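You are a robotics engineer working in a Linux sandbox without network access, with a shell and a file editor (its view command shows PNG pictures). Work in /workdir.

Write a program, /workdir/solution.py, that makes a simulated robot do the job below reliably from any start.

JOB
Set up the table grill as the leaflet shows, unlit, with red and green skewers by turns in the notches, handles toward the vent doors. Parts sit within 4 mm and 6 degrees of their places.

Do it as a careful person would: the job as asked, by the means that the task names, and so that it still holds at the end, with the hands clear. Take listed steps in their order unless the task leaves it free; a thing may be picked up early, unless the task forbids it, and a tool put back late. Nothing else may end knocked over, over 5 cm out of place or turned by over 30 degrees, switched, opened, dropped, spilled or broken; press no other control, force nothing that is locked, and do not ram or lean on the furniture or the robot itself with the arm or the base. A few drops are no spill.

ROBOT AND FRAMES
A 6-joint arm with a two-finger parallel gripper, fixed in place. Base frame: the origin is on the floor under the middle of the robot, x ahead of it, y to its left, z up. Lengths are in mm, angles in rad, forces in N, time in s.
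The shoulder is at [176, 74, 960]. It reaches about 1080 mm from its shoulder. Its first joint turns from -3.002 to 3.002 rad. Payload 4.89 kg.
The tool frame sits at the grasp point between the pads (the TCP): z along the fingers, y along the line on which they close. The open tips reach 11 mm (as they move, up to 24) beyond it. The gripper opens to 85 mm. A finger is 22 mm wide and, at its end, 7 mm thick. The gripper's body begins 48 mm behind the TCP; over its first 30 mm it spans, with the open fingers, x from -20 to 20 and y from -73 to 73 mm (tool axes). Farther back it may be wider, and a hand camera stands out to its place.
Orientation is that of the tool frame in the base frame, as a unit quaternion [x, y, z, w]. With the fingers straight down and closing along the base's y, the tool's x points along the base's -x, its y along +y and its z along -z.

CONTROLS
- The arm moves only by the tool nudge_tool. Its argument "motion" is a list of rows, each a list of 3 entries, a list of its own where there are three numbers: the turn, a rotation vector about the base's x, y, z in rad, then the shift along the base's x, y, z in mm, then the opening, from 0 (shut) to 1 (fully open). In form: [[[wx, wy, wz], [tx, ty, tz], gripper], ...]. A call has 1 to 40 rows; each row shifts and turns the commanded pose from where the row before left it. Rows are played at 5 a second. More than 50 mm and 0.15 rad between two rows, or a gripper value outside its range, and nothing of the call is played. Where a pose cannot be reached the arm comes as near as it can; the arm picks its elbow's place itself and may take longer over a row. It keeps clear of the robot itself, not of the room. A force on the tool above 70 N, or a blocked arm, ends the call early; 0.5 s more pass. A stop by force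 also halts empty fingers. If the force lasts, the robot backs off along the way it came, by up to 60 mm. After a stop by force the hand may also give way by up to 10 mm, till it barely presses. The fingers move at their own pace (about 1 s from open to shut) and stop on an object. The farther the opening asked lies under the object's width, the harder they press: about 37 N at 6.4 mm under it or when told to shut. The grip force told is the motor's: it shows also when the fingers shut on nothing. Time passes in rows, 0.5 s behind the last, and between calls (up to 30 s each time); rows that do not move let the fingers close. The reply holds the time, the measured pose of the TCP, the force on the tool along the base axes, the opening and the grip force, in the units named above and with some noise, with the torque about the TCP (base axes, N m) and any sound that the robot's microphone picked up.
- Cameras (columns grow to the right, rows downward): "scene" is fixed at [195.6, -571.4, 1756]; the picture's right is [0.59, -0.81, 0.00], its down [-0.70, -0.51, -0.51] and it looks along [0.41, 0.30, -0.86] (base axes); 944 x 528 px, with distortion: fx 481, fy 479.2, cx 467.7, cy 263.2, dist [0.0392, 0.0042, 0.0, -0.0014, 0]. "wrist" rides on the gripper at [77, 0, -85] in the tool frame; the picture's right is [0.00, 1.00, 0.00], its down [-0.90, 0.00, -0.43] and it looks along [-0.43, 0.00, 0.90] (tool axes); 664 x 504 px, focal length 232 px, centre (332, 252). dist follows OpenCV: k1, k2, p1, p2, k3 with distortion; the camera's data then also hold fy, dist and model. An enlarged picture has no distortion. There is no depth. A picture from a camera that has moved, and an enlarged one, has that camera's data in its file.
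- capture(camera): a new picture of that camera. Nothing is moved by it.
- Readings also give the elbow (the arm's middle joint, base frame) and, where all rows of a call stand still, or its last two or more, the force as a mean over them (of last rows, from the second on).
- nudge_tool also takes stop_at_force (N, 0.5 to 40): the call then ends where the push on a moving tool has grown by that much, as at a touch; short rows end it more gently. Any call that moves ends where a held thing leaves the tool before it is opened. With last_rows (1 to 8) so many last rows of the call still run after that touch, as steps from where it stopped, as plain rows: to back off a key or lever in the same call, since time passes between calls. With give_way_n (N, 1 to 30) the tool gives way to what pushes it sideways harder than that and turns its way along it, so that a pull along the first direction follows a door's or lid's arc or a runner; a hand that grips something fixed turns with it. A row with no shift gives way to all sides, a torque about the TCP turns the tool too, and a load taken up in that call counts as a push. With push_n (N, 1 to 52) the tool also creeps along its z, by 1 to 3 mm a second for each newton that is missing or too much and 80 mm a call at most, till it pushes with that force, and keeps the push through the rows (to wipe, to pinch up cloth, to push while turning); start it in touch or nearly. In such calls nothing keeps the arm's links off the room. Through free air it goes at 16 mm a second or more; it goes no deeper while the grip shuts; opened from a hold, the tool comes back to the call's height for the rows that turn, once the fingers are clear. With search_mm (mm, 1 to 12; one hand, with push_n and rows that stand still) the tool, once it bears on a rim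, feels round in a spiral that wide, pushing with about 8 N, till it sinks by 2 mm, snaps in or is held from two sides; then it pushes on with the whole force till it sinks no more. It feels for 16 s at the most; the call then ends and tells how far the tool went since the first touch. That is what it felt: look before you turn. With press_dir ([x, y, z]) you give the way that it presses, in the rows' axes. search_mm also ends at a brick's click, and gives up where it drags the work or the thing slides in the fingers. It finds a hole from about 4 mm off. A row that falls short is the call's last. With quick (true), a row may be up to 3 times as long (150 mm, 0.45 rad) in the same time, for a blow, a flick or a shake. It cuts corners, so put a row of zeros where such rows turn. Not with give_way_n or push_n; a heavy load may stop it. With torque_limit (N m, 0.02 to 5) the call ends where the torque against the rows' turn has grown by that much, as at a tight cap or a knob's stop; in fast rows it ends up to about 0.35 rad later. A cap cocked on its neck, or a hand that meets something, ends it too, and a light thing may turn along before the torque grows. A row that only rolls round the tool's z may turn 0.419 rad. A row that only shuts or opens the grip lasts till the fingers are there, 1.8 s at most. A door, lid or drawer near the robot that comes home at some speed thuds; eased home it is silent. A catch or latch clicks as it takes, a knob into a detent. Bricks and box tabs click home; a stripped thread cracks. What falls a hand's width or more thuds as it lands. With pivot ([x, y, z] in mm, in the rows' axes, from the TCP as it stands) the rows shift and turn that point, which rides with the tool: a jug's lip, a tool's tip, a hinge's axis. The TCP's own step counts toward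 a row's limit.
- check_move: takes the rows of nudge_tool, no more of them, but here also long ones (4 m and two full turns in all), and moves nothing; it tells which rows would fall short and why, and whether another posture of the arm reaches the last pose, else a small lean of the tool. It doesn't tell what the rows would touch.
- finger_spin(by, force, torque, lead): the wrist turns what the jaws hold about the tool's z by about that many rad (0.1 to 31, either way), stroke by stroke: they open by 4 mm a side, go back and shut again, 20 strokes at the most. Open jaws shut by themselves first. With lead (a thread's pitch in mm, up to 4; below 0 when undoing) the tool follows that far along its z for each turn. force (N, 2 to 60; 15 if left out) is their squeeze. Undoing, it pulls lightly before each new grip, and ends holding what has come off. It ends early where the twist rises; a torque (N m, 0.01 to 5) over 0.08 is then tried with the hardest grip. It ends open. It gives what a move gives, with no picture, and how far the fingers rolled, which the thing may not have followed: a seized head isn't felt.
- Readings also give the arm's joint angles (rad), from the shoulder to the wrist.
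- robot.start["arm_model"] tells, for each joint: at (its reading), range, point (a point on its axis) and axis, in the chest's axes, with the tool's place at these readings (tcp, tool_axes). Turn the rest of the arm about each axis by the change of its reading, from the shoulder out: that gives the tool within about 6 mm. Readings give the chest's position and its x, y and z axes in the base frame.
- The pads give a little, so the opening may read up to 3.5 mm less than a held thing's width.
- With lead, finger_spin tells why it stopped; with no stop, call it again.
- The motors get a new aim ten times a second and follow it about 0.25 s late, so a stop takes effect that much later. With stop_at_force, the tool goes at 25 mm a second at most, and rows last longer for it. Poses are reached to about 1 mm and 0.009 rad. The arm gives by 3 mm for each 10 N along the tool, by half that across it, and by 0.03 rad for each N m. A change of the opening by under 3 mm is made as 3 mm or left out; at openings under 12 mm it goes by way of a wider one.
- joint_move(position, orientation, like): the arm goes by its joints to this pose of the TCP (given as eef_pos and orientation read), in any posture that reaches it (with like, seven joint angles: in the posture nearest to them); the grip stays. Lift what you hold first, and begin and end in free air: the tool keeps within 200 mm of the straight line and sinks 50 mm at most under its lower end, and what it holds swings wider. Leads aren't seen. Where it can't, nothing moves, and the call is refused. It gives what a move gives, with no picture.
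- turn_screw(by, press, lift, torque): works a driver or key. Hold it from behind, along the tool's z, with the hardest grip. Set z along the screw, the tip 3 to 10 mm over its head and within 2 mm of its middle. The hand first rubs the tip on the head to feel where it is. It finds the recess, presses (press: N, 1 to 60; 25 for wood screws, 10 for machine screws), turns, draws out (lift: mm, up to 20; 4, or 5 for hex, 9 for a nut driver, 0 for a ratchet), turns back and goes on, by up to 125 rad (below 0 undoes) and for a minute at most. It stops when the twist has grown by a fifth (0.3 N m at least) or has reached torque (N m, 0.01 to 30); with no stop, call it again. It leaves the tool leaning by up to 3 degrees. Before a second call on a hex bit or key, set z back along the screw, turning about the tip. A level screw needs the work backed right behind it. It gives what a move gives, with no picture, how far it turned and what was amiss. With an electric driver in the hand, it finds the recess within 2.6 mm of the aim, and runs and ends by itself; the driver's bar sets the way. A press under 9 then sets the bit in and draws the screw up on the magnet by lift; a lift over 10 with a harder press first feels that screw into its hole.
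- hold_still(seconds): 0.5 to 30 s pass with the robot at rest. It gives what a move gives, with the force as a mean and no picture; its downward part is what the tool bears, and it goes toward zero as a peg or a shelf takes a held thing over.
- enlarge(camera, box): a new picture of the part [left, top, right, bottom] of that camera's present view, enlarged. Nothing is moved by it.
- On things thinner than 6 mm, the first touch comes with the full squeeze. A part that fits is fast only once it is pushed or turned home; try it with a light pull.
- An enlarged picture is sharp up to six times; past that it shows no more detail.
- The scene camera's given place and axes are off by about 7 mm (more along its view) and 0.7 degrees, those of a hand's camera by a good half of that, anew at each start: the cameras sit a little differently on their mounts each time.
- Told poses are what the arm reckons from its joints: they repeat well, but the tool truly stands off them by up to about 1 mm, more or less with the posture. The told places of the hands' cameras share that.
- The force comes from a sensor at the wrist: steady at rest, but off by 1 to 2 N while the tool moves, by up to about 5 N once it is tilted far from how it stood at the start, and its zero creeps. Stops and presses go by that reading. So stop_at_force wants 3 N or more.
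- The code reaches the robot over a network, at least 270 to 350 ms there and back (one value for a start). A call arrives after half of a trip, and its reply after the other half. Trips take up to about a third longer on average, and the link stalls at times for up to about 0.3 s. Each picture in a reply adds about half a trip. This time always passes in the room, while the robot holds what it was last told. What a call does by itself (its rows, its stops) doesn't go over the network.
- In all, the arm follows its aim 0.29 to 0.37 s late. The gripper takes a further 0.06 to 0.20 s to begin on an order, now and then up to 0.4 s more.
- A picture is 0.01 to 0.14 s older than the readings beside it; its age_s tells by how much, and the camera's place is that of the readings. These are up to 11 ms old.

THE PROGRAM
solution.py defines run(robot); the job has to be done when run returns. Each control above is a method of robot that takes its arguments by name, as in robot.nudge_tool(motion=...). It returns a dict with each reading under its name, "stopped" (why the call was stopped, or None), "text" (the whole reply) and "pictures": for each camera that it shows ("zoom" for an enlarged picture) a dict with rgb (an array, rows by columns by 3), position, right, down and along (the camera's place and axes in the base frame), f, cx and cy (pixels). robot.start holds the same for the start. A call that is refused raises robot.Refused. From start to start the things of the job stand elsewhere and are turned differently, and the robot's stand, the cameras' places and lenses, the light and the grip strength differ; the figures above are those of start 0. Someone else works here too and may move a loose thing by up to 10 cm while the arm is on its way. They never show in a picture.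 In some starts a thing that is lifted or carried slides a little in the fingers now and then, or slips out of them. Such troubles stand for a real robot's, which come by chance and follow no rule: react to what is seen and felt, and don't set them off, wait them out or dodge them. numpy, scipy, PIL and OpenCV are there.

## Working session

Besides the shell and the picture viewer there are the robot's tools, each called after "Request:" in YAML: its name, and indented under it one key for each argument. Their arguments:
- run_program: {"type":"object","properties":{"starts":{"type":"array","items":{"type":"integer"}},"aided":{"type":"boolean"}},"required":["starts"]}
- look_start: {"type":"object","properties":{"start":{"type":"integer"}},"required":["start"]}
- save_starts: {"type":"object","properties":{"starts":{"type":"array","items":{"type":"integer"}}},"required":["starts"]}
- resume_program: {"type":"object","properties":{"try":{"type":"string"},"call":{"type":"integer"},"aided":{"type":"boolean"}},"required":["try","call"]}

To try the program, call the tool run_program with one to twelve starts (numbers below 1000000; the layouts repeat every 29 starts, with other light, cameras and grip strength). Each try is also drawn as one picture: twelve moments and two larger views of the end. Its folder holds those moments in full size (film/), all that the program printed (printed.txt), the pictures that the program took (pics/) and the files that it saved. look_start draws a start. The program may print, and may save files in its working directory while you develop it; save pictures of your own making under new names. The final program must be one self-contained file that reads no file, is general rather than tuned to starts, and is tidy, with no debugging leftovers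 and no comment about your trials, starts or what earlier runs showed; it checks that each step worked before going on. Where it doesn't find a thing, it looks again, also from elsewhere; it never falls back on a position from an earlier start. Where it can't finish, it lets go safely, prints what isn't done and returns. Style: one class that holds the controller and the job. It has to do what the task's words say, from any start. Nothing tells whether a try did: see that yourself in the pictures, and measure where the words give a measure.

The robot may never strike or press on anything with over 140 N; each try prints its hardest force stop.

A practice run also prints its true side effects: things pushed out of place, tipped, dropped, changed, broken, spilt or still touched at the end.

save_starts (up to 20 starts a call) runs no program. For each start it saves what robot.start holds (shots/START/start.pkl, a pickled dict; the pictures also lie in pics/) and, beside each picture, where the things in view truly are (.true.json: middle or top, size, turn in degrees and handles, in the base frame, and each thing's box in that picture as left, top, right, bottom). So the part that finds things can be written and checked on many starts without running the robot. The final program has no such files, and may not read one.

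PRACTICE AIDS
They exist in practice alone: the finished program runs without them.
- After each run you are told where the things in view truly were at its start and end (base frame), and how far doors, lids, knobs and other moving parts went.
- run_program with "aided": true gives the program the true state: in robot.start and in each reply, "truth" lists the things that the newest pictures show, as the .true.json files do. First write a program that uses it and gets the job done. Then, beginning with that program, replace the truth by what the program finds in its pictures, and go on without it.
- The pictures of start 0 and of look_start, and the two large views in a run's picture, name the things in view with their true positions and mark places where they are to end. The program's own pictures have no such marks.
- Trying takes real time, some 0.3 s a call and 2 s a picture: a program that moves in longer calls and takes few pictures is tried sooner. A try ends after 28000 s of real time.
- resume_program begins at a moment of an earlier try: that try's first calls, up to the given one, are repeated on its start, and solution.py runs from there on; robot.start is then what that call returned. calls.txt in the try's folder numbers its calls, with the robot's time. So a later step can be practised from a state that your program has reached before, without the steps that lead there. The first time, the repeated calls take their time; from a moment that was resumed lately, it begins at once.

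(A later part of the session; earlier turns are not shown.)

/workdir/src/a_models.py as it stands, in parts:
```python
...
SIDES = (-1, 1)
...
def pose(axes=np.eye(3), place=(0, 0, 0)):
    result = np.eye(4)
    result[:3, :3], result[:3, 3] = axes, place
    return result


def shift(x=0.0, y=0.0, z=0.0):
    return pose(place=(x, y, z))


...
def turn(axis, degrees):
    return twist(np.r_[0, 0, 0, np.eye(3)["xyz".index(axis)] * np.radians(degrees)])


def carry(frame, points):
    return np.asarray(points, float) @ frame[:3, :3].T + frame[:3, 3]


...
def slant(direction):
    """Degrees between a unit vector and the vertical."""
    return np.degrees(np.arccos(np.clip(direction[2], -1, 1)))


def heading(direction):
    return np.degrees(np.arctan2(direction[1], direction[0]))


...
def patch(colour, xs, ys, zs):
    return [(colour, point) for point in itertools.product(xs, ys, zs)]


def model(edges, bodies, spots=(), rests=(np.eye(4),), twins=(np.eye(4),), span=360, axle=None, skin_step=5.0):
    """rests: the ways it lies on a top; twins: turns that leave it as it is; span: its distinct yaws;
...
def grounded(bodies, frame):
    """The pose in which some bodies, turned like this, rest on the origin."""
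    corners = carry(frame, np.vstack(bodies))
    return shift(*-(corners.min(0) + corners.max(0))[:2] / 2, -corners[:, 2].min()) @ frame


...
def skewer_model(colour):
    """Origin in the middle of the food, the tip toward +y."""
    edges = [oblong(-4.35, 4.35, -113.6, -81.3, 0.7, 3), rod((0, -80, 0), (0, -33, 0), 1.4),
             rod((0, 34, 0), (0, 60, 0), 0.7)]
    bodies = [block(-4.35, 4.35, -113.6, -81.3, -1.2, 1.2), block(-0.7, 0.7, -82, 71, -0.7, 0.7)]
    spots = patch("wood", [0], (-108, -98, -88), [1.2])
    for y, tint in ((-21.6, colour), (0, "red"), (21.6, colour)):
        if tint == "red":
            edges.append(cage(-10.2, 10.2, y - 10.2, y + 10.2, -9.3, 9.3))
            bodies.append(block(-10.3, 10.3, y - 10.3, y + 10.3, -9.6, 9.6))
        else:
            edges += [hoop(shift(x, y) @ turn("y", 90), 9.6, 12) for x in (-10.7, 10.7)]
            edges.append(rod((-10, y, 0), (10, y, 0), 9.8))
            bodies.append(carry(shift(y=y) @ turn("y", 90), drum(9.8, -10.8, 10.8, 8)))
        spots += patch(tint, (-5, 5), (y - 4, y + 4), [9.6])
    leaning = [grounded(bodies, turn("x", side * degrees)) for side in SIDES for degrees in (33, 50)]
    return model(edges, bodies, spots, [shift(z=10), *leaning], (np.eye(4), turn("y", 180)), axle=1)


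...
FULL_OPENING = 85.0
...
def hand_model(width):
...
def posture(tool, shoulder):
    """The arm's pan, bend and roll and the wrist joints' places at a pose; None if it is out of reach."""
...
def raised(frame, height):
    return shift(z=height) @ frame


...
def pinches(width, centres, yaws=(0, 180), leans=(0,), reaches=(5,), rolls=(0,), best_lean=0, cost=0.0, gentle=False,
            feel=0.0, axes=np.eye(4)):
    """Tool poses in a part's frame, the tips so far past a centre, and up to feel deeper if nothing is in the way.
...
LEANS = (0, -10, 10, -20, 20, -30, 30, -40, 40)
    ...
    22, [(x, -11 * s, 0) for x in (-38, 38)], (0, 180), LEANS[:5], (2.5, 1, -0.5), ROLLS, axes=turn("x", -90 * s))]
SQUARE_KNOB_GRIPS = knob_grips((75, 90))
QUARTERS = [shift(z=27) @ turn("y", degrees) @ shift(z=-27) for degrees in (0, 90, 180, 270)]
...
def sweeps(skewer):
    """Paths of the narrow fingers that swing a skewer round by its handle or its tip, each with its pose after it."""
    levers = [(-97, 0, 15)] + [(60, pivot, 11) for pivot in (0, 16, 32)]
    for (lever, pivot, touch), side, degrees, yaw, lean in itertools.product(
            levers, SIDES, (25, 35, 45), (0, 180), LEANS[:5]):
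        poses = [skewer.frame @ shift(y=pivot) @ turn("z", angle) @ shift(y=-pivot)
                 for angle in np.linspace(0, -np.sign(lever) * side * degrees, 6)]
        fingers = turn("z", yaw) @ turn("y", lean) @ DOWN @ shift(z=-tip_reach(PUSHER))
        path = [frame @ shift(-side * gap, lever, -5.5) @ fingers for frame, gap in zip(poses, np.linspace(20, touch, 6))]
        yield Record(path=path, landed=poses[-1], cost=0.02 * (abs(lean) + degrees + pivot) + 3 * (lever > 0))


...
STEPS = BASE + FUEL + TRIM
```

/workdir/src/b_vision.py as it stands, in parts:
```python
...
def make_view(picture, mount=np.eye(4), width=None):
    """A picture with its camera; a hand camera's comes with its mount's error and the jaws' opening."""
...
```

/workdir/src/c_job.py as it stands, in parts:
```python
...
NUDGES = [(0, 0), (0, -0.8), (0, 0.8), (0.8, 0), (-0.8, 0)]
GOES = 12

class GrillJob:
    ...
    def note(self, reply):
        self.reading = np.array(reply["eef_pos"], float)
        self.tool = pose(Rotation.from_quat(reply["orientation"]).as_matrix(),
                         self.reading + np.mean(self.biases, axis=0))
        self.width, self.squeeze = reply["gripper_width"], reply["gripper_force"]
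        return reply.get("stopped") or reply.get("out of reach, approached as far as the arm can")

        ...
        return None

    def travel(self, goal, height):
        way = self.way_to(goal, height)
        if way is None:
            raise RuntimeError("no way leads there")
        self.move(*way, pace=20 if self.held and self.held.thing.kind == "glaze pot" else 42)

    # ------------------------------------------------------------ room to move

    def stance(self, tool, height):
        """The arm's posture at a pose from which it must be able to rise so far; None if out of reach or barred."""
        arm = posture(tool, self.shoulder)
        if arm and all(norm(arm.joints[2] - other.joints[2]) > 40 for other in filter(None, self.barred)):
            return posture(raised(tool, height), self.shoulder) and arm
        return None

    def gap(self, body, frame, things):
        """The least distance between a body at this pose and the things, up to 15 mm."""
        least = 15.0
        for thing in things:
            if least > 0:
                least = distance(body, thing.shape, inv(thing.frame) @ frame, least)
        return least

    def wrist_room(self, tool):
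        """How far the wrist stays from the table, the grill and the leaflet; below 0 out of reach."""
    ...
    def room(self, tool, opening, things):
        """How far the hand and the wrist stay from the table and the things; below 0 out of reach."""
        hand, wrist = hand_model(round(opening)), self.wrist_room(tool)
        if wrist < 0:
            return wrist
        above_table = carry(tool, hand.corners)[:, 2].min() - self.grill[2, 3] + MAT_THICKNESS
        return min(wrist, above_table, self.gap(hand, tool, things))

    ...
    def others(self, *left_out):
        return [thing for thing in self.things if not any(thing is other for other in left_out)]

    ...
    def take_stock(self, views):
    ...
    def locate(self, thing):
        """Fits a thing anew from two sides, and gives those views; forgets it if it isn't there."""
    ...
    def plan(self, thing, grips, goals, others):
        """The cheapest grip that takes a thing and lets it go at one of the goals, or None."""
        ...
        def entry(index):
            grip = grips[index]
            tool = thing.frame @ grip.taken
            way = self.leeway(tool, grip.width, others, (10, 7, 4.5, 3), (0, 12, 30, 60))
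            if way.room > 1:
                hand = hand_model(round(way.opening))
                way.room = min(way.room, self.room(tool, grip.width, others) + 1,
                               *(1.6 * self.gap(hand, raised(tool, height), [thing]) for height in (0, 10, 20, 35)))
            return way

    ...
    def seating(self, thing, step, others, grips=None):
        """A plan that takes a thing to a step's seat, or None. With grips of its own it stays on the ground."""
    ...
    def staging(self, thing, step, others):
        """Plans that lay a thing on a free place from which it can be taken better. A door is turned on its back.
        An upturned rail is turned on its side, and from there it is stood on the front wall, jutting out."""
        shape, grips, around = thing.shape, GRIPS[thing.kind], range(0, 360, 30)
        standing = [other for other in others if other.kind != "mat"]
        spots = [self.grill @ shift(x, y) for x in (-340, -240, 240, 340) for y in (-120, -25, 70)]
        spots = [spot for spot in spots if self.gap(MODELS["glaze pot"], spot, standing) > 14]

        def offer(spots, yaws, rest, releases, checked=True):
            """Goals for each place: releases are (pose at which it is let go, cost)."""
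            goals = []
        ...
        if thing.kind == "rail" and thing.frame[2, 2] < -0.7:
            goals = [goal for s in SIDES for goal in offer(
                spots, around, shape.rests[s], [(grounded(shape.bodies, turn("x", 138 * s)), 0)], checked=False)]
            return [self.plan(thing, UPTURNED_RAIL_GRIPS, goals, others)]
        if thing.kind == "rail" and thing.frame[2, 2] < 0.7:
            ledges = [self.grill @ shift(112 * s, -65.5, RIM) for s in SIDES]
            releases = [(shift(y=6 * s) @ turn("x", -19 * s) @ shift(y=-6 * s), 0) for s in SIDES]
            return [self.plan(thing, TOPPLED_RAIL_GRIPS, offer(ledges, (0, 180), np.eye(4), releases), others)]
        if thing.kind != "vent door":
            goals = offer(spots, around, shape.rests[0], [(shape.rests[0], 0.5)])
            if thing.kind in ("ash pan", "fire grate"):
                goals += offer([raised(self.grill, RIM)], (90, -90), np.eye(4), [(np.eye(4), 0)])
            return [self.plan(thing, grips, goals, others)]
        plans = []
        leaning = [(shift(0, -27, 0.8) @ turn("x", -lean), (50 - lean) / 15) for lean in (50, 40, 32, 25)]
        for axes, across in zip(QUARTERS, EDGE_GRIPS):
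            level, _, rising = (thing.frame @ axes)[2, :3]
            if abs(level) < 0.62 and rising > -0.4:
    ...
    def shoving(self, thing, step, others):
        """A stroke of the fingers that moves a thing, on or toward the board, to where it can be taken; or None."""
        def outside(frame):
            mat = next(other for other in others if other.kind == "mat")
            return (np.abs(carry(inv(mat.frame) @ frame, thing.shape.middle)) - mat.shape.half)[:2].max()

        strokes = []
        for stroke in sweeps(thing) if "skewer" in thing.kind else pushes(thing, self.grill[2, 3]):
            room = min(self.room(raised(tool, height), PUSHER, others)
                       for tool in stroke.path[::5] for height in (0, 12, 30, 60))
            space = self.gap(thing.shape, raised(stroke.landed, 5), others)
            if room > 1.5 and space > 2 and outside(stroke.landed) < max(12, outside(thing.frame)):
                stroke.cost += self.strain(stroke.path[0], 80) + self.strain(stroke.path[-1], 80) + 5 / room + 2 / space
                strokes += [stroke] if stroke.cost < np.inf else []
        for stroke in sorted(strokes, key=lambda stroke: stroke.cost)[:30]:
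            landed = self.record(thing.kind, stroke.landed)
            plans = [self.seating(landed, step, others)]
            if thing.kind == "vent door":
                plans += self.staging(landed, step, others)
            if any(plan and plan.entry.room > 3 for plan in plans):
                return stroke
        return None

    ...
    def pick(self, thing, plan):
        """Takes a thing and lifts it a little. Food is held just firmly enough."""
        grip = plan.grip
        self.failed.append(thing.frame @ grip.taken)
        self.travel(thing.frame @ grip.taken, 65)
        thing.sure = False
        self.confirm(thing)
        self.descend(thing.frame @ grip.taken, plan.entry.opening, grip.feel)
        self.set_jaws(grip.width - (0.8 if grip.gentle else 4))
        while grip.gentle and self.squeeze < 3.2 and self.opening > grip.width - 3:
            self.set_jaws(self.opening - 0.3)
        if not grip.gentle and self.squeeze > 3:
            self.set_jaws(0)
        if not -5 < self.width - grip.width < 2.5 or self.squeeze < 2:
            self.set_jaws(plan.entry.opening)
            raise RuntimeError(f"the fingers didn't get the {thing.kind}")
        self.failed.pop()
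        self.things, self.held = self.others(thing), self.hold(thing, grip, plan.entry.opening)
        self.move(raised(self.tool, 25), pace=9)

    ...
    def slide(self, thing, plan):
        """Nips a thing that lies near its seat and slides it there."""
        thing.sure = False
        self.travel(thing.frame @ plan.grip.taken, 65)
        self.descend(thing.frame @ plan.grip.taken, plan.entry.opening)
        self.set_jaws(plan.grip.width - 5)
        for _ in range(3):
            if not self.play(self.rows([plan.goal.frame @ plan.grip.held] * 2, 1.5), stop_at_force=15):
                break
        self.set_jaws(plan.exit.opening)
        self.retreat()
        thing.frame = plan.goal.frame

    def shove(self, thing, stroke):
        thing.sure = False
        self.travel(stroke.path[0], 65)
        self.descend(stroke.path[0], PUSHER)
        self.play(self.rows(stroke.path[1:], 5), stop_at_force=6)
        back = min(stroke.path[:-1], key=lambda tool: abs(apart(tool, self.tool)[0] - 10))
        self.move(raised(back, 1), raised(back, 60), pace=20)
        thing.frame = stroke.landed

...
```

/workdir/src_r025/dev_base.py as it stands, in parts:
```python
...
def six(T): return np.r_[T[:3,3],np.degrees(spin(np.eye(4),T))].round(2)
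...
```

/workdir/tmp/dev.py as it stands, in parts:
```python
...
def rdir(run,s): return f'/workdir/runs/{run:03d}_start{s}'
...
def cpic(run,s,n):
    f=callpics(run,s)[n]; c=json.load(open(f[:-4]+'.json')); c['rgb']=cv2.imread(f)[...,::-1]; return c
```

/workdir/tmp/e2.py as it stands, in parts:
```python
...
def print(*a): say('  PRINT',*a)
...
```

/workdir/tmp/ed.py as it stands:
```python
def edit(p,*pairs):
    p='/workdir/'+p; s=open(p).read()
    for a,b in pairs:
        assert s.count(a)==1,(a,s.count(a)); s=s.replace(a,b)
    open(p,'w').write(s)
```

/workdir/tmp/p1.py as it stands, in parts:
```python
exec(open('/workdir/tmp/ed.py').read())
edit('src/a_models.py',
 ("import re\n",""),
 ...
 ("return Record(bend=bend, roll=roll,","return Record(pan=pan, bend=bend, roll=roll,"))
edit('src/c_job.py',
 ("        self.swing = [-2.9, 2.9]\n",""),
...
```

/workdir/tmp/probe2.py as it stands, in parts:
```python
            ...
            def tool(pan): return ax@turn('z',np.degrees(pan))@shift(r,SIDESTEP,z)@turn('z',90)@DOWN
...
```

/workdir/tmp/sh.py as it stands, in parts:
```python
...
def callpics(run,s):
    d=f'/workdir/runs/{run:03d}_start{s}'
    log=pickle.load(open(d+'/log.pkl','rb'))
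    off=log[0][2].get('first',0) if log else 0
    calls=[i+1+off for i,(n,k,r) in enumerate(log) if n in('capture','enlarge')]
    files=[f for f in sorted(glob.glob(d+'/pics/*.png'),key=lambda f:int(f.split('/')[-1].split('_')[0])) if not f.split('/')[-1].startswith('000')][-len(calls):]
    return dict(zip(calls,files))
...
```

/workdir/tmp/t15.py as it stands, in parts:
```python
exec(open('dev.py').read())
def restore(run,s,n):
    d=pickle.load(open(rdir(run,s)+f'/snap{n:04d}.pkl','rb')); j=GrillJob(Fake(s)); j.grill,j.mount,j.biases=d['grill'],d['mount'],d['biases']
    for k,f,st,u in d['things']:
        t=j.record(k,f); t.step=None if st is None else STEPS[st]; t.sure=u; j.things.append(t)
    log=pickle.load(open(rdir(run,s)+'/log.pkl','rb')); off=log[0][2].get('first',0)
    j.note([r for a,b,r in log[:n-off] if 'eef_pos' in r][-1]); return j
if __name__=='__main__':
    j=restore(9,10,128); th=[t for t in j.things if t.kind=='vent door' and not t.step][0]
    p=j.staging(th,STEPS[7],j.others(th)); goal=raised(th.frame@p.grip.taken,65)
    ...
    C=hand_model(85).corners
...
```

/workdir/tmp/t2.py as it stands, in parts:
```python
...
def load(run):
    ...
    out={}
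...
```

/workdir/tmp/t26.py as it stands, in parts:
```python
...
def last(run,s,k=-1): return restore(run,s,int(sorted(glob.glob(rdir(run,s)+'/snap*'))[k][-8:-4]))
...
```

Request:
run_program:
  starts: [57,54,86,83]
  aided: true

```text
start 57: the program ran to its end; ended at 1152 s after 623 calls; force stops 0; side effects: none; picture: runs/033_start57/film.png
truly, at the start (base frame, mm): table grill middle [429.0, -559.0, 803.0], turned 178.0 degrees; ash pan middle [850.0, -587.0, 759.0], turned -13.0 degrees; fire grate middle [668.0, -568.0, 759.0], turned -92.0 degrees; glaze pot middle [648.0, -380.0, 774.0], turned -117.0 degrees; charcoal log middle [234.0, -393.0, 761.0], turned 149.0 degrees; charcoal log middle [170.0, -391.0, 761.0], turned 149.0 degrees; charcoal log middle [106.0, -389.0, 761.0], turned 149.0 degrees; charcoal log middle [42.0, -387.0, 761.0], turned 149.0 degrees; vent door middle [851.0, -341.0, 746.0], turned -83.0 degrees; vent door middle [742.0, -380.0, 760.0], turned 91.0 degrees; notched rail middle [435.0, -367.0, 759.0], turned 178.0 degrees; notched rail middle [433.0, -407.0, 759.0], turned 178.0 degrees; tuna skewer middle [253.0, -566.0, 758.0], turned 178.0 degrees; leek skewer middle [109.0, -561.0, 758.0], turned 178.0 degrees; tuna skewer middle [205.0, -565.0, 758.0], turned 178.0 degrees; leek skewer middle [61.0, -560.0, 758.0], turned 178.0 degrees
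truly, at the end (base frame, mm): table grill middle [429.0, -559.0, 803.0], turned 178.0 degrees; ash pan middle [429.0, -535.0, 787.0], turned 178.0 degrees; fire grate middle [430.0, -536.0, 809.0], turned 178.0 degrees; glaze pot middle [426.0, -643.0, 840.0], turned -164.0 degrees; charcoal log middle [487.0, -557.0, 816.0], turned 88.0 degrees; charcoal log middle [371.0, -554.0, 816.0], turned 88.0 degrees; charcoal log middle [487.0, -516.0, 816.0], turned 88.0 degrees; charcoal log middle [371.0, -512.0, 816.0], turned 88.0 degrees; vent door middle [492.0, -446.0, 800.0], turned 178.0 degrees; vent door middle [372.0, -443.0, 801.0], turned 178.0 degrees; notched rail middle [431.0, -489.0, 859.0], turned 178.0 degrees; notched rail middle [428.0, -581.0, 859.0], turned 178.0 degrees; tuna skewer middle [374.0, -512.0, 864.0], turned 178.0 degrees; leek skewer middle [488.0, -515.0, 864.0], turned 178.0 degrees; tuna skewer middle [526.0, -516.0, 864.0], turned 178.0 degrees; leek skewer middle [412.0, -512.0, 864.0], turned 178.0 degrees

start 54: the program ran to its end; ended at 1481 s after 743 calls; force stops 1, the hardest at 70 N; side effects: none; picture: runs/033_start54/film.png
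truly, at the start (base frame, mm): table grill middle [713.0, -146.0, 803.0], turned -136.0 degrees; ash pan middle [998.0, 123.0, 759.0], turned -46.0 degrees; fire grate middle [885.0, 21.0, 759.0], turned -46.0 degrees; glaze pot middle [710.0, 100.0, 774.0], turned -67.0 degrees; charcoal log middle [458.0, -170.0, 761.0], turned -167.0 degrees; charcoal log middle [412.0, -215.0, 761.0], turned -167.0 degrees; charcoal log middle [366.0, -260.0, 761.0], turned -167.0 degrees; charcoal log middle [320.0, -304.0, 761.0], turned -167.0 degrees; vent door middle [828.0, 268.0, 747.0], turned -177.0 degrees; vent door middle [799.0, 189.0, 775.0], turned -136.0 degrees; notched rail middle [579.0, -8.0, 759.0], turned -136.0 degrees; notched rail middle [593.0, -37.0, 759.0], turned 47.0 degrees; tuna skewer middle [596.0, -276.0, 758.0], turned -136.0 degrees; leek skewer middle [492.0, -377.0, 758.0], turned -136.0 degrees; tuna skewer middle [561.0, -310.0, 758.0], turned -136.0 degrees; leek skewer middle [476.0, -437.0, 758.0], turned -141.0 degrees
truly, at the end (base frame, mm): table grill middle [713.0, -144.0, 803.0], turned -137.0 degrees; fire grate middle [696.0, -126.0, 809.0], turned -137.0 degrees; glaze pot middle [771.0, -204.0, 840.0], turned -96.0 degrees; charcoal log middle [753.0, -100.0, 816.0], turned -180.0 degrees; charcoal log middle [667.0, -181.0, 816.0], turned -180.0 degrees; charcoal log middle [724.0, -72.0, 816.0], turned -180.0 degrees; charcoal log middle [640.0, -152.0, 816.0], turned -180.0 degrees; vent door middle [677.0, -19.0, 800.0], turned -137.0 degrees; notched rail middle [665.0, -92.0, 859.0], turned -137.0 degrees; notched rail middle [728.0, -160.0, 859.0], turned 43.0 degrees; tuna skewer middle [610.0, -314.0, 758.0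], turned -51.0 degrees; leek skewer middle [723.0, -70.0, 864.0], turned -137.0 degrees; tuna skewer middle [525.0, -251.0, 758.0], turned 86.0 degrees; leek skewer middle [477.0, -436.0, 758.0], turned -141.0 degrees; tuna skewer middle [750.0, -44.0, 864.0], turned -137.0 degrees; leek skewer middle [424.0, -443.0, 758.0], turned -136.0 degrees

start 86: the program ran to its end; ended at 1274 s after 636 calls; force stops 0; side effects: none; picture: runs/033_start86/film.png
truly, at the start (base frame, mm): table grill middle [428.0, -560.0, 803.0], turned 178.0 degrees; ash pan middle [850.0, -588.0, 759.0], turned -13.0 degrees; fire grate middle [668.0, -568.0, 759.0], turned -92.0 degrees; glaze pot middle [648.0, -380.0, 774.0], turned -117.0 degrees; charcoal log middle [234.0, -394.0, 761.0], turned 149.0 degrees; charcoal log middle [170.0, -392.0, 761.0], turned 149.0 degrees; charcoal log middle [106.0, -389.0, 761.0], turned 149.0 degrees; charcoal log middle [42.0, -387.0, 761.0], turned 149.0 degrees; vent door middle [851.0, -341.0, 746.0], turned -83.0 degrees; vent door middle [741.0, -380.0, 760.0], turned 91.0 degrees; notched rail middle [435.0, -367.0, 759.0], turned 178.0 degrees; notched rail middle [433.0, -407.0, 759.0], turned 178.0 degrees; tuna skewer middle [253.0, -566.0, 758.0], turned 178.0 degrees; leek skewer middle [109.0, -561.0, 758.0], turned 178.0 degrees; tuna skewer middle [205.0, -565.0, 758.0], turned 178.0 degrees; leek skewer middle [61.0, -560.0, 758.0], turned 178.0 degrees
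truly, at the end (base frame, mm): table grill middle [428.0, -560.0, 803.0], turned 178.0 degrees; ash pan middle [430.0, -535.0, 787.0], turned 178.0 degrees; fire grate middle [429.0, -535.0, 809.0], turned 178.0 degrees; glaze pot middle [426.0, -643.0, 840.0], turned -140.0 degrees; charcoal log middle [487.0, -558.0, 816.0], turned 83.0 degrees; charcoal log middle [372.0, -554.0, 816.0], turned 83.0 degrees; charcoal log middle [488.0, -518.0, 816.0], turned 83.0 degrees; charcoal log middle [371.0, -513.0, 816.0], turned 83.0 degrees; vent door middle [492.0, -447.0, 800.0], turned 178.0 degrees; vent door middle [372.0, -442.0, 801.0], turned 178.0 degrees; notched rail middle [431.0, -489.0, 859.0], turned 178.0 degrees; notched rail middle [428.0, -581.0, 859.0], turned 178.0 degrees; tuna skewer middle [373.0, -512.0, 864.0], turned 178.0 degrees; leek skewer middle [487.0, -516.0, 864.0], turned 178.0 degrees; tuna skewer middle [525.0, -516.0, 864.0], turned 178.0 degrees; leek skewer middle [411.0, -513.0, 864.0], turned 178.0 degrees

start 83: the program ran to its end; ended at 1112 s after 573 calls; force stops 0; side effects: none; picture: runs/033_start83/film.png
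truly, at the start (base frame, mm): table grill middle [713.0, -146.0, 803.0], turned -136.0 degrees; ash pan middle [998.0, 123.0, 759.0], turned -46.0 degrees; fire grate middle [885.0, 21.0, 759.0], turned -46.0 degrees; glaze pot middle [710.0, 100.0, 774.0], turned -67.0 degrees; charcoal log middle [458.0, -170.0, 761.0], turned -167.0 degrees; charcoal log middle [412.0, -215.0, 761.0], turned -167.0 degrees; charcoal log middle [366.0, -260.0, 761.0], turned -167.0 degrees; charcoal log middle [320.0, -304.0, 761.0], turned -167.0 degrees; vent door middle [828.0, 268.0, 747.0], turned -177.0 degrees; vent door middle [799.0, 189.0, 775.0], turned -136.0 degrees; notched rail middle [579.0, -8.0, 759.0], turned -136.0 degrees; notched rail middle [593.0, -37.0, 759.0], turned 47.0 degrees; tuna skewer middle [596.0, -276.0, 758.0], turned -136.0 degrees; leek skewer middle [492.0, -377.0, 758.0], turned -136.0 degrees; tuna skewer middle [561.0, -310.0, 758.0], turned -136.0 degrees; leek skewer middle [476.0, -437.0, 758.0], turned -141.0 degrees
truly, at the end (base frame, mm): table grill middle [713.0, -146.0, 803.0], turned -136.0 degrees; ash pan middle [697.0, -129.0, 787.0], turned 44.0 degrees; fire grate middle [696.0, -128.0, 809.0], turned -136.0 degrees; glaze pot middle [771.0, -205.0, 840.0], turned -94.0 degrees; charcoal log middle [752.0, -104.0, 816.0], turned 91.0 degrees; charcoal log middle [668.0, -184.0, 816.0], turned 91.0 degrees; charcoal log middle [723.0, -74.0, 816.0], turned 91.0 degrees; charcoal log middle [640.0, -154.0, 816.0], turned 91.0 degrees; vent door middle [590.0, -105.0, 801.0], turned -136.0 degrees; vent door middle [676.0, -22.0, 800.0], turned -136.0 degrees; notched rail middle [663.0, -95.0, 859.0], turned -136.0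 degrees; notched rail middle [728.0, -162.0, 859.0], turned 44.0 degrees; tuna skewer middle [640.0, -152.0, 864.0], turned -136.0 degrees; leek skewer middle [722.0, -73.0, 864.0], turned -136.0 degrees; tuna skewer middle [748.0, -46.0, 864.0], turned -136.0 degrees; leek skewer middle [667.0, -126.0, 864.0], turned -136.0 degrees
```

```bash
cd /workdir && for s in 57 54 86 83; do echo == $s; grep "VET\|NOROUTE\|SETB\|VERD\|stopped:\|PRINT [NT]\|SHOVE" runs/033_start$s/dev.txt | cut -c1-230 | head -40; done
```

```text
== 57
[186 t347]  VET False 16 -1.97 row 13, 14, 15, 16 (row 13: the arm would meet the robot's body; short by 3.0 mm and 0.017 rad; no clear posture reaches the last 
[186 t347]  VET False 28 -1.97 row 25, 26, 27, 28 (row 25: the arm would meet the robot's body; short by 4.0 mm and 0.0 rad; no clear posture reaches the last po
[186 t347]    SETBACK no way leads there
[553 t1018]  SHOVE red skewer 4.3 [175.25  58.27  10.     0.     0.     0.06] [175.25  58.27  10.     0.     0.    25.06] lean 20
[590 t1092]  VET False 13 -1.94 row 13 (row 13: the arm would meet the robot's body; short by 37.0 mm and 0.0 rad; no clear posture reaches the last pose from her
[590 t1092]  VET False 19 -1.94 row 19 (row 19: the arm would meet the robot's body; short by 38.0 mm and 0.0 rad; no clear posture reaches the last pose from her
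[590 t1092]    SETBACK no way leads there
  PRINT The grill is set up.
VERDICT ash 1.2 | fir 1.8 | log 1.1 | log 1.6 | log 1.6 | log 1.7 | ven 0.9 | ven 1.5 | rai 0.6 | rai 1.2 | gla 1.5 | red 1.1 | gre 1.1 | red ? | gre 1.2 | red 1.3 | gre ?
== 54
    [109] stopped: stopped in row 2: the held thing left the tool; the commanded pose is now the measured one [-0.8, -0.7, 1.2] [0.1, -0.16, 0.0]
    [134] stopped: stopped in row 2: the held thing left the tool; the commanded pose is now the measured one [-0.1, -1.0, 0.7] [0.15, 0.02, 0.0]
    [157] stopped: stopped in row 2: the held thing left the tool; the commanded pose is now the measured one [-0.5, -1.2, 0.7] [0.13, -0.02, 0.01]
[403 t751]    SETBACK the red skewer slipped out of the fingers
[485 t910]  SHOVE red skewer 7.4 [154.49  59.23  10.     0.     0.     1.58] [176.85  69.22  10.     0.    -0.    46.58] lean 10
[523 t1006]  SHOVE red skewer 7.8 [156.09  61.15  10.     0.    -0.    29.76] [166.34  70.46  10.     0.    -0.    54.76] lean 10
[561 t1101]  SHOVE red skewer 7.5 [164.43  70.3   10.     0.    -0.    54.24] [170.05  94.13  10.     0.    -0.    99.24] lean 10
[579 t1148]    SETBACK the red skewer has moved
[613 t1218]    SETBACK the fingers didn't get the red skewer
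    [622] stopped: stopped in row 21: the force on the tool passed its limit at 70 N (the readings are from after the stop); the  [2.0, 0.0, 0.5] [0.03, 0.18, 0.27]
[622 t1239]    SETBACK the arm didn't get there (stopped in row 21: the force on the tool passed its limit at 70 N (the readings are from after the stop); the commanded pose is now the measured one)
[640 t1272]    SETBACK the fingers didn't get the red skewer
[664 t1315]    SETBACK the fingers didn't get the red skewer
[683 t1367]    SETBACK the red skewer has moved
[706 t1408]    SETBACK the fingers didn't get the red skewer
[717 t1436]    SETBACK the red skewer has moved
[741 t1479]    SETBACK the fingers didn't get the red skewer
  PRINT Not in place: red skewer, green skewer, red skewer, green skewer
VERDICT ash 1.5 | fir 0.7 | log 1.9 | log 1.0 | log 0.9 | log 0.6 | ven 1.5 | ven 1.3 | rai 0.3 | rai 2.0 | gla 0.9 | red 1.7 | gre 2.1 | red ? | gre ? | red ? | gre ?
== 86
[189 t372]  VET False 15 -1.97 row 13, 14, 15 (row 13: the arm would meet the robot's body; short by 38.0 mm and 0.122 rad; no clear posture reaches the last pos
[189 t372]  VET False 28 -1.97 row 25, 26, 27, 28 (row 25: the arm would meet the robot's body; short by 4.0 mm and 0.0 rad; no clear posture reaches the last po
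[189 t372]    SETBACK no way leads there
[564 t1127]  SHOVE red skewer 4.2 [174.65  59.28  10.     0.     0.     0.08] [174.65  59.28  10.     0.    -0.    25.08] lean 20
[605 t1212]  VET False 13 -1.94 row 13 (row 13: the arm would meet the robot's body; short by 37.0 mm and 0.0 rad; no clear posture reaches the last pose from her
[605 t1212]  VET False 19 -1.94 row 19 (row 19: the arm would meet the robot's body; short by 35.0 mm and 0.0 rad; no clear posture reaches the last pose from her
[605 t1212]    SETBACK no way leads there
  PRINT The grill is set up.
VERDICT ash 1.5 | fir 0.7 | log 1.8 | log 2.5[-2.1, 1.2, -0.5] | log 1.6 | log 0.6 | ven 1.0 | ven 0.8 | rai 1.0 | rai 1.2 | gla 1.5 | red 1.4 | gre 1.4 | red ? | gre 1.2 | red 1.3 | gre ?
== 83
[36 t88]    SETBACK the ash pan has moved
[496 t963]  SHOVE red skewer 4.4 [175.12  58.86  10.     0.    -0.     0.07] [175.12  58.86  10.     0.    -0.    25.07] lean 20
  PRINT The grill is set up.
VERDICT ash 1.3 | fir 0.6 | log 1.9 | log 1.0 | log 0.8 | log 0.8 | ven 0.6 | ven 0.8 | rai 0.4 | rai 0.5 | gla 0.5 | red 1.7 | gre 1.1 | red ? | gre 1.1 | red 1.3 | gre ?
```

```bash
cd /workdir && awk '/\[393 t|\[39[0-9] t/{f=1} f' runs/033_start54/dev.txt | grep -v "PRINT\| grill 0" | cut -c1-170 | head -90; cd tmp; cat > t44.py <<'E'
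exec(open("t26.py").read().rsplit("if __name__",1)[0])
j=last(33,54); seen=[]
for i,(a,kw,r) in enumerate(pickle.load(open(rdir(33,54)+'/log.pkl','rb'))):
    for t in r.get('truth') or []:
        if 'tuna' in t['name'] and i>395 and not any(norm(np.array(t['centre'])-u)<3 for u in seen): seen.append(t['centre']); print(i+1,carry(inv(j.grill),t['centre']).round(),(t['yaw']+137+180)%360-180,t['tilt'],t['size'])
E
OMP_NUM_THREADS=1 python3 t44.py
```

```text
[392 t730]  seated glaze pot 1 True 0.75 [-0.52  0.62  0.05  0.01 -0.01  2.57]
[392 t730] INSTALL red skewer [-95.   0.]
[392 t730]  plan c2.0 w9 lean 0/0 roll 0.0/0.6 in 6.1 out 5.0@19 lift 0 at [222.85  58.95  10.  ]
[395 t735]  approach 0.8 [ 0.06  0.62 -0.14 -0.27  0.13  0.07]
[401 t746]  picked width 8.8 cmd 7.9 N 2.1
[403 t751]    SETBACK the red skewer slipped out of the fingers
[403 t751] INSTALL red skewer [-95.   0.]
[419 t772]  stock green:0.75 green:0.75 green:0.73 red s:0.72 red s:0.67 red s:0.44
[425 t804]  locate [185.07 -31.63  52.47 -24.79  54.37 -87.33] 0.55
[425 t804]  plan c2.0 w9 lean 0/0 roll -0.1/0.6 in 6.1 out 5.0@19 lift 0 at [271.08  58.66  10.  ]
[428 t813]  approach 0.82 [-0.15  0.5  -0.42 -0.49  0.1   0.1 ]
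[437 t829]  picked width 8.8 cmd 7.0 N 5.6
[444 t839]  lower False 19.0 went [ -0.1   0.1 -18.8] F [-0.7, -0.4, 1.8] thing [-94.91  -0.16 113.14   0.17   0.19   0.11]
[449 t846]  seated red skewer 1 True 0.67 [ 0.4   0.46  0.03 -0.01  0.   -0.27]
[449 t846] INSTALL green skewer [-57.   0.]
[449 t846]  plan c2.0 w9 lean 0/0 roll -0.2/0.5 in 6.1 out 5.0@19 lift 0 at [319.03  58.53  10.  ]
[452 t851]  approach 0.69 [ 0.12  0.45 -0.34 -0.51  0.15 -0.04]
[461 t866]  picked width 8.8 cmd 7.0 N 17.3
[468 t877]  lower True 18.8 went [ -0.1   0.1 -17.4] F [-0.7, -0.8, 0.3] thing [-57.03   0.16 115.12   0.48   0.33   0.11]
[473 t884]  seated green skewer 1 True 0.71 [-0.18  0.74  0.02 -0.01  0.01 -0.04]
[473 t884] INSTALL red skewer [-19.   0.]
[479 t895]  locate [184.98 -31.56  52.93 -25.14  54.67 -87.17] 0.55
[485 t910]  locate [154.49  59.23  10.     0.     0.     1.58] 0.67
[485 t910]  SHOVE red skewer 7.4 [154.49  59.23  10.     0.     0.     1.58] [176.85  69.22  10.     0.    -0.    46.58] lean 10
[492 t937] INSTALL red skewer [-19.   0.]
[499 t948]  locate [184.89 -31.61  51.79 -25.29  54.51 -87.13] 0.55
[511 t976]  locate [156.18  60.94  10.     0.    -0.    29.77] 0.67
[517 t991]  locate [185.02 -31.27  51.61 -25.43  54.32 -87.05] 0.56
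[523 t1006]  locate [156.09  61.15  10.     0.    -0.    29.76] 0.68
[523 t1006]  SHOVE red skewer 7.8 [156.09  61.15  10.     0.    -0.    29.76] [166.34  70.46  10.     0.    -0.    54.76] lean 10
[530 t1027] INSTALL red skewer [-19.   0.]
[543 t1056]  locate [223.5  -18.88  10.     0.     0.   -49.95] 0.58
[549 t1070]  locate [164.91  70.32  10.     0.    -0.    53.91] 0.68
[555 t1086]  locate [223.49 -18.58  10.     0.     0.   -49.83] 0.53
[561 t1101]  locate [164.43  70.3   10.     0.    -0.    54.24] 0.7
[561 t1101]  SHOVE red skewer 7.5 [164.43  70.3   10.     0.    -0.    54.24] [170.05  94.13  10.     0.    -0.    99.24] lean 10
[568 t1124] INSTALL red skewer [-19.   0.]
[575 t1135]  locate [224.38 -15.1    8.43  -1.15   5.04 -46.63] 0.54
[575 t1135]  plan c3.9 w9 lean 33/30 roll 0.6/0.4 in 2.9 out 5.0@19 lift 0 at [224.38 -15.1    8.43]
[579 t1148]  approach 0.29 [ 0. -0.  0. -0.  0. -0.]
[579 t1148]    SETBACK the red skewer has moved
[579 t1148] INSTALL red skewer [-19.   0.]
[595 t1168]  stock green:0.76 green:0.73 red s:0.69 red s:0.57
[595 t1168]  plan c5.7 w9 lean 40/40 roll 0.6/0.3 in 2.6 out 4.9@19 lift 0 at [224.52 -15.25  10.  ]
[599 t1196]  approach 0.37 [-0.3   1.52 -0.03 -0.22 -0.05  0.34]
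[613 t1218]    SETBACK the fingers didn't get the red skewer
[613 t1218] INSTALL red skewer [-19.   0.]
[620 t1230]  locate [224.45 -14.94  10.     0.     0.   -47.22] 0.58
[620 t1230]  plan c6.7 w9 lean 40/40 roll -2.5/-2.8 in 2.6 out 4.9@19 lift 0 at [224.45 -14.94  10.  ]
    [622] stopped: stopped in row 21: the force on the tool passed its limit at 70 N (the readings are from after the stop); the  [2.0, 0.0, 0.5] [0.03, 0.18, 0.27]
[622 t1239]    SETBACK the arm didn't get there (stopped in row 21: the force on the tool passed its limit at 70 N (the readings are from after the stop); the commanded p
[622 t1239] INSTALL red skewer [-19.   0.]
[622 t1239]  plan c7.8 w9 lean 40/40 roll 0.6/0.3 in 2.6 out 4.9@19 lift 0 at [224.45 -14.94  10.  ]
[627 t1251]  approach 0.36 [-0.53  1.27  0.   -0.26 -0.04  0.64]
[640 t1272]    SETBACK the fingers didn't get the red skewer
[640 t1272] INSTALL red skewer [-19.   0.]
[647 t1284]  locate [224.51 -15.23   8.33  -0.83   5.28 -47.01] 0.53
[647 t1284]  plan c6.9 w9 lean 33/30 roll -2.5/-2.8 in 2.9 out 5.0@19 lift 0 at [224.51 -15.23   8.33]
[651 t1295]  approach 0.39 [ 0.42  0.37 -0.87  0.44 -0.17 -0.21]
[664 t1315]    SETBACK the fingers didn't get the red skewer
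[664 t1315] INSTALL red skewer [-19.   0.]
[680 t1340]  stock green:0.76 green:0.73 red s:0.71 red s:0.56
[680 t1340]  plan c11.0 w9 lean 50/50 roll 0.5/0.2 in 1.8 out 1.5@19 lift 0 at [224.39 -15.19  10.  ]
[683 t1367]  approach 0.13 [ 0.  0.  0.  0.  0. -0.]
[683 t1367]    SETBACK the red skewer has moved
[683 t1367] INSTALL red skewer [-19.   0.]
[689 t1377]  locate [224.25 -14.94  10.     0.     0.   -47.26] 0.57
[689 t1377]  plan c10.0 w9 lean 40/40 roll -2.5/-2.8 in 2.6 out 4.9@19 lift 0 at [224.25 -14.94  10.  ]
[693 t1388]  approach 0.35 [ 1.13 -0.56 -1.05  0.13 -0.02 -0.4 ]
[706 t1408]    SETBACK the fingers didn't get the red skewer
[706 t1408] INSTALL red skewer [-19.   0.]
[713 t1425]  locate [224.56 -15.9   10.     0.     0.   -47.77] 0.54
[713 t1425]  plan c10.9 w9 lean 40/40 roll 0.6/0.3 in 2.6 out 4.9@19 lift 0 at [224.56 -15.9   10.  ]
[717 t1436]  approach 0.14 [ 0. -0.  0.  0.  0.  0.]
[717 t1436]    SETBACK the red skewer has moved
[717 t1436] INSTALL red skewer [-19.   0.]
[724 t1448]  locate [224.2  -15.1    8.24  -1.17   4.34 -47.01] 0.55
[724 t1448]  plan c10.2 w9 lean 33/30 roll -2.5/-2.8 in 3.0 out 5.0@19 lift 0 at [224.2  -15.1    8.24]
[728 t1458]  approach 0.39 [ 0.62  0.23 -0.87  0.36 -0.16 -0.26]
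[741 t1479]    SETBACK the fingers didn't get the red skewer
grill error [ 0.  -1.1  1.7]
VERDICT ash 1.5 | fir 0.7 | log 1.9 | log 1.0 | log 0.9 | log 0.6 | ven 1.5 | ven 1.3 | rai 0.3 | rai 2.0 | gla 0.9 | red 1.7 | gre 2.1 | red ? | gre ? | red ? | gre ?
397 [175.  38.   8.] 1.0 0 [21.0, 184.0, 20.0]
397 [224.  38.   8.] 1.0 0 [21.0, 184.0, 20.0]
401 [223.  37.  19.] 1.0 12 [21.0, 184.0, 20.0]
403 [156.  38.   8.] 3.0 0 [21.0, 184.0, 20.0]
403 [173. -32.  67.] -26.0 74 [21.0, 184.0, 20.0]
491 [168.  43.   8.] 31.0 0 [21.0, 184.0, 20.0]
529 [183.  58.   8.] 56.0 0 [21.0, 184.0, 20.0]
529 [207. -20.  39.] -110.0 74 [21.0, 184.0, 20.0]
530 [207. -31.   8.] -139.0 90 [21.0, 184.0, 20.0]
567 [192.  75.   8.] 86.0 0 [21.0, 184.0, 20.0]
567 [209. -29.   8.] -137.0 90 [21.0, 184.0, 20.0]
743 [-97. -22. 114.] 0.0 1 [21.0, 184.0, 20.0]
```

```bash
cd /workdir/tmp; cat > t45.py <<'E'
exec(open("t26.py").read().rsplit("if __name__",1)[0])
j=restore(33,54,613); L=pickle.load(open(rdir(33,54)+'/log.pkl','rb'))
j.note([r for a,b,r in L[:621] if 'eef_pos' in r][-1]); T=j.tool.copy(); a,kw,r=L[621]; print(a,len(kw['motion']),r['text'][:700])
for k,(w,t,g) in enumerate(kw['motion']):
    T=pose(Rotation.from_rotvec(w).as_matrix()@T[:3,:3],T[:3,3]+t); p=posture(T,j.shoulder)
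    if k%2==0 or 16<k<24: print(k+1,six(inv(j.grill)@T)[:3].round(),round(slant(-T[:3,2])),'room',round(j.room(T,85,j.things),1),'wrist',round(j.wrist_room(T)),np.round([p.pan,p.bend,p.roll],2),carry(inv(j.grill),p.joints).round().tolist())
j.note(r); print(six(inv(j.grill)@j.tool),carry(inv(j.grill),r['elbow']))
E
OMP_NUM_THREADS=1 python3 t45.py
```

```text
nudge_tool 21 clock: 1239.2
eef_pos: [529.8, -193.1, 872.3]
orientation: [-0.644, 0.682, 0.237, 0.253]
contact_force: [2.0, 0.0, 0.5]
ft_torque: [0.03, 0.18, 0.27]
gripper_width: 85.7
gripper_force: 0.4
joint angles: [-0.885, 0.408, 0.0, 1.824, 1.67, 1.112, -2.532]
elbow: [172.1, -126.0, 1350.0]
joints allow a turn about the tool's z of: [5.585, -0.524]
chest position: [0.0, -0.1, 960.2]
chest axes: [[1.0, 0.0, 0.0], [0.0, 1.0, 0.0], [0.0, 0.0, 1.0]]
stops so far: 1, the hardest at 70 N
stopped in row 21: the force on the tool passed its limit at 70 N (the readings are from after the stop); the commanded pose is now the measured one
1 [233. -40. 144.] 0 room 15.0 wrist 204 [-0.8   2.03 -1.09] [[232.0, -39.0, 386.0], [232.0, -139.0, 387.0], [366.0, -139.0, 387.0]]
3 [229. -42. 141.] 2 room 15.0 wrist 199 [-0.81  2.06 -1.18] [[237.0, -46.0, 383.0], [237.0, -146.0, 381.0], [371.0, -147.0, 381.0]]
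5 [220. -46. 141.] 8 room 15.0 wrist 196 [-0.84  2.09 -1.37] [[251.0, -54.0, 381.0], [247.0, -154.0, 378.0], [381.0, -158.0, 378.0]]
7 [210. -50. 142.] 13 room 15.0 wrist 196 [-0.87  2.1  -1.56] [[265.0, -54.0, 378.0], [258.0, -154.0, 378.0], [392.0, -163.0, 378.0]]
9 [201. -54. 154.] 18 room 15.0 wrist 201 [-0.89  2.07 -1.76] [[277.0, -47.0, 383.0], [268.0, -147.0, 389.0], [402.0, -159.0, 389.0]]
11 [192. -58. 162.] 24 room 15.0 wrist 202 [-0.91  2.03 -1.96] [[287.0, -34.0, 384.0], [276.0, -132.0, 399.0], [410.0, -146.0, 399.0]]
13 [183. -62. 165.] 29 room 15.0 wrist 194 [-0.91  1.96 -2.16] [[291.0, -14.0, 376.0], [280.0, -110.0, 404.0], [414.0, -125.0, 404.0]]
15 [174. -66. 165.] 35 room 15.0 wrist 182 [-0.9   1.88 -2.35] [[289.0, 9.0, 364.0], [280.0, -82.0, 404.0], [413.0, -96.0, 404.0]]
17 [165. -71. 165.] 40 room 15.0 wrist 169 [-0.88  1.79 -2.53] [[279.0, 35.0, 351.0], [272.0, -50.0, 403.0], [406.0, -61.0, 403.0]]
18 [165. -71. 165.] 40 room 15.0 wrist 169 [-0.88  1.79 -2.53] [[279.0, 35.0, 351.0], [272.0, -50.0, 403.0], [406.0, -61.0, 403.0]]
19 [165. -71. 128.] 40 room 0.5 wrist 131 [-0.88  1.83 -2.53] [[279.0, 35.0, 313.0], [272.0, -50.0, 366.0], [406.0, -61.0, 366.0]]
20 [165. -71.  91.] 40 room -12.3 wrist 94 [-0.88  1.86 -2.53] [[279.0, 35.0, 276.0], [272.0, -50.0, 329.0], [406.0, -61.0, 329.0]]
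21 [165. -71.  91.] 40 room -12.3 wrist 94 [-0.88  1.86 -2.53] [[279.0, 35.0, 276.0], [272.0, -50.0, 329.0], [406.0, -61.0, 329.0]]
[164.99 -69.17 123.3  145.91  56.92 -54.01] [ 375.2  -365.1   600.29]
```

```bash
cd /workdir && grep -l "first" tmp/e*.py tmp/r*.py 2>/dev/null; ls tmp/*.py | tr '\n' ' '; ls runs/033_start54/snap* | tail -16 | sed 's/.*snap//' | tr '\n' ' '; cat > tmp/p2.py <<'E'
exec(open('/workdir/tmp/ed.py').read())
edit('src/a_models.py',
("""        spots += patch(tint, (-5, 5), (y - 4, y + 4), [9.6])
    leaning = [grounded(bodies, turn("x", side * degrees)) for side in SIDES for degrees in (33, 50)]
    return model(edges, bodies, spots, [shift(z=10), *leaning], (np.eye(4), turn("y", 180)), axle=1)""",
"""        spots += patch(tint, (-5, 5), (y - 4, y + 4), [9.6]) + patch(tint, [-10.5], (y - 3, y + 3), [0])
    leaning = [grounded(bodies, turn("x", side * degrees)) for side in SIDES for degrees in (33, 50)]
    rests = [shift(z=10), shift(z=10.4) @ turn("y", 90), *leaning]
    return model(edges, bodies, spots, rests, (np.eye(4), turn("y", 180)), axle=1)"""),
("""SQUARE_KNOB_GRIPS =""","""TOPPLED_SKEWER_GRIPS = [grip for s in SIDES for grip in pinches(
    19, [(0, 0, 0)], (90, -90), LEANS[:5], (-3,), gentle=True, axes=turn("y", 90 * s))]
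SQUARE_KNOB_GRIPS ="""),
("""    levers = [(-97, 0, 15)]""","""    axis = skewer.frame[:3, 1]
    flat = shift(*skewer.frame[:3, 3]) @ turn("z", heading(axis) - 90) @ turn("x", 90 - slant(axis))
    levers = [(-97, 0, 15)]"""),
("poses = [skewer.frame @ shift(y=pivot)","poses = [flat @ shift(y=pivot)"))
edit('src/c_job.py',
('''        """Plans that lay a thing on a free place from which it can be taken better. A door is turned on its back.
        An upturned rail is turned on its side, and from there it is stood on the front wall, jutting out."""''',
'''        """Plans that lay a thing on a free place from which it can be taken better. A door is turned on its back,
        a skewer flat. An upturned rail is turned on its side, and from there stood on the front wall, jutting out."""'''),
('''        if thing.kind != "vent door":
            goals = offer(spots, around, shape.rests[0], [(shape.rests[0], 0.5)])''',
'''        if "skewer" in thing.kind and abs(thing.frame[2, 0]) > 0.7:
            goals = offer(spots, around, shape.rests[0], [(shift(z=17) @ turn("y", 33 * s), 0) for s in SIDES])
            return [self.plan(thing, TOPPLED_SKEWER_GRIPS, goals, others)]
        if thing.kind != "vent door":
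            goals = offer(spots, around, shape.rests[0], [(shape.rests[0], 0.5)])'''),
('''    # ------------------------------------------------------------ room to move
''','''    def hover(self, goal):
        """Goes to the least height over a pose down to which the open hand stays clear."""
        tight = [height for height in range(50, 200, 15)
                 if self.gap(hand_model(FULL_OPENING), raised(goal, height), self.things) < 8]
        self.travel(goal, max(tight, default=50) + 15)

    # ------------------------------------------------------------ room to move
'''),
("self.travel(thing.frame @ grip.taken, 65)","self.hover(thing.frame @ grip.taken)"),
("self.travel(thing.frame @ plan.grip.taken, 65)","self.hover(thing.frame @ plan.grip.taken)"),
("self.travel(stroke.path[0], 65)","self.hover(stroke.path[0])"),
("(10, 7, 4.5, 3), (0, 12, 30, 60))","(10, 7, 4.5, 3), ASCENT)"),
("for tool in stroke.path[::5] for height in (0, 12, 30, 60))","for tool in stroke.path[::5] for height in ASCENT)"),
("GOES = 12","ASCENT = (0, 12, 30, 60, 90, 120)\nGOES = 12"))
E
python3 tmp/p2.py; cd tmp; cat > t46.py <<'E'
exec(open("t26.py").read().rsplit("if __name__",1)[0])
def G(T): return six(inv(j.grill)@T).round().tolist()
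def show(): print([(t.kind[:3],carry(inv(j.grill)@t.frame,t.shape.middle).round().tolist(),'pitch',round(90-slant(t.frame[:3,1])),'x',round(t.frame[2,0],2),round(t.score,2)) for t in j.things if 'skewer' in t.kind and not t.step])
P=callpics(33,54)
def views(a,b): return [make_view(cpic(33,54,c),j.mount,85) for c in P if a<c<=b]
def loc(th,a,b):
    V=itertools.cycle(views(a,b)); j.look=lambda *a: next(V); j.locate(th)
j=restore(33,54,579); j.take_stock(views(579,595)); show()
th=[t for t in j.things if t.kind=='red skewer' and not t.step and carry(inv(j.grill),t.frame[:3,3])[1]<0][0]
for a,b in ((568,575),(613,620),(640,647),(706,713)): loc(th,a,b); print(G(th.frame),round(th.frame[2,0],2),round(th.score,2))
print(j.seating(th,STEPS[13],j.others(th))); t=time.time(); p=j.staging(th,STEPS[13],j.others(th))[0]; print(time.time()-t,p and (p.cost,p.entry,p.exit,G(p.goal.frame),slant(-(p.goal.frame@p.grip.held)[:3,2])))
j=restore(33,54,403); j.take_stock(views(403,419)); show()
th=[t for t in j.things if t.kind=='red skewer' and abs(t.frame[2,1])>.3][0]; loc(th,419,425); show()
print(j.seating(th,STEPS[13],j.others(th)),[p and (p.cost,p.entry) for p in j.staging(th,STEPS[13],j.others(th))]); s=j.shoving(th,STEPS[13],j.others(th)); print(s and (G(s.path[0]),G(s.path[-1]),slant(-s.path[0][:3,2]),s.cost))
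E
OMP_NUM_THREADS=1 python3 t46.py | sed 's/np.float64//g'
```

```text
tmp/base.py tmp/c1.py tmp/c2.py tmp/c3.py tmp/c4.py tmp/c5.py tmp/c6.py tmp/c7.py tmp/chk.py tmp/clean_r026.py tmp/dev.py tmp/e1.py tmp/e2.py tmp/e3.py tmp/ed.py tmp/endv.py tmp/lg.py tmp/meas.py tmp/mock.py tmp/mont.py tmp/p1.py tmp/p2.py tmp/p3.py tmp/probe2.py tmp/rect.py tmp/sh.py tmp/slips.py tmp/t1.py tmp/t10.py tmp/t11.py tmp/t12.py tmp/t13.py tmp/t14.py tmp/t15.py tmp/t16.py tmp/t17.py tmp/t18.py tmp/t19.py tmp/t2.py tmp/t20.py tmp/t21.py tmp/t22.py tmp/t23.py tmp/t24.py tmp/t25.py tmp/t26.py tmp/t27.py tmp/t28.py tmp/t3.py tmp/t30.py tmp/t31.py tmp/t32.py tmp/t33.py tmp/t34.py tmp/t35.py tmp/t36.py tmp/t37.py tmp/t38.py tmp/t39.py tmp/t4.py tmp/t40.py tmp/t41.py tmp/t42.py tmp/t43.py tmp/t44.py tmp/t45.py tmp/t5.py tmp/t6.py tmp/t7.py tmp/t8.py tmp/t9.py tmp/tab.py 0364.pkl 0392.pkl 0403.pkl 0449.pkl 0473.pkl 0492.pkl 0530.pkl 0568.pkl 0579.pkl 0613.pkl 0622.pkl 0640.pkl 0664.pkl 0683.pkl 0706.pkl 0717.pkl [('gre', [415.0, 37.0, 10.0], 'pitch', 0, 'x', (0.0), (0.74)), ('gre', [372.0, 69.0, 10.0], 'pitch', 0, 'x', (0.0), (0.72)), ('red', [191.0, 75.0, 10.0], 'pitch', 0, 'x', (0.0), (0.64)), ('red', [209.0, -30.0, 11.0], 'pitch', 0, 'x', (1.0), (0.59))]
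[224.0, -15.0, 8.0, -39.0, -83.0, -34.0] 1.0 0.7
[225.0, -16.0, 11.0, -36.0, -82.0, -38.0] 1.0 0.7
[224.0, -15.0, 8.0, 34.0, 86.0, -39.0] -1.0 0.69
[225.0, -16.0, 10.0, -37.0, -84.0, -37.0] 1.0 0.72
None
0.6613125801086426 ((3.0725455624265052), namespace(room=10, opening=39), namespace(room=(2.294662774705987), opening=25), [240.0, -25.0, 17.0, 0.0, -33.0, 0.0], (56.99999855570707))
[('gre', [415.0, 37.0, 10.0], 'pitch', 0, 'x', (0.0), (0.73)), ('gre', [372.0, 69.0, 10.0], 'pitch', 0, 'x', (0.0), (0.72)), ('gre', [319.0, 37.0, 10.0], 'pitch', 0, 'x', (0.0), (0.71)), ('red', [271.0, 37.0, 10.0], 'pitch', 0, 'x', (0.0), (0.67)), ('red', [155.0, 37.0, 10.0], 'pitch', 0, 'x', (0.0), (0.65))]Traceback (most recent call last):
  File "/workdir/tmp/t46.py", line 13, in <module>
    th=[t for t in j.things if t.kind=='red skewer' and abs(t.frame[2,1])>.3][0]; loc(th,419,425); show()
       ~~~~~~~~~~~~~~~~~~~~~~~~~~~~~~~~~~~~~~~~~~~~~~~~~~~~~~~~~~~~~~~~~~~~~~^^^
IndexError: list index out of range
```

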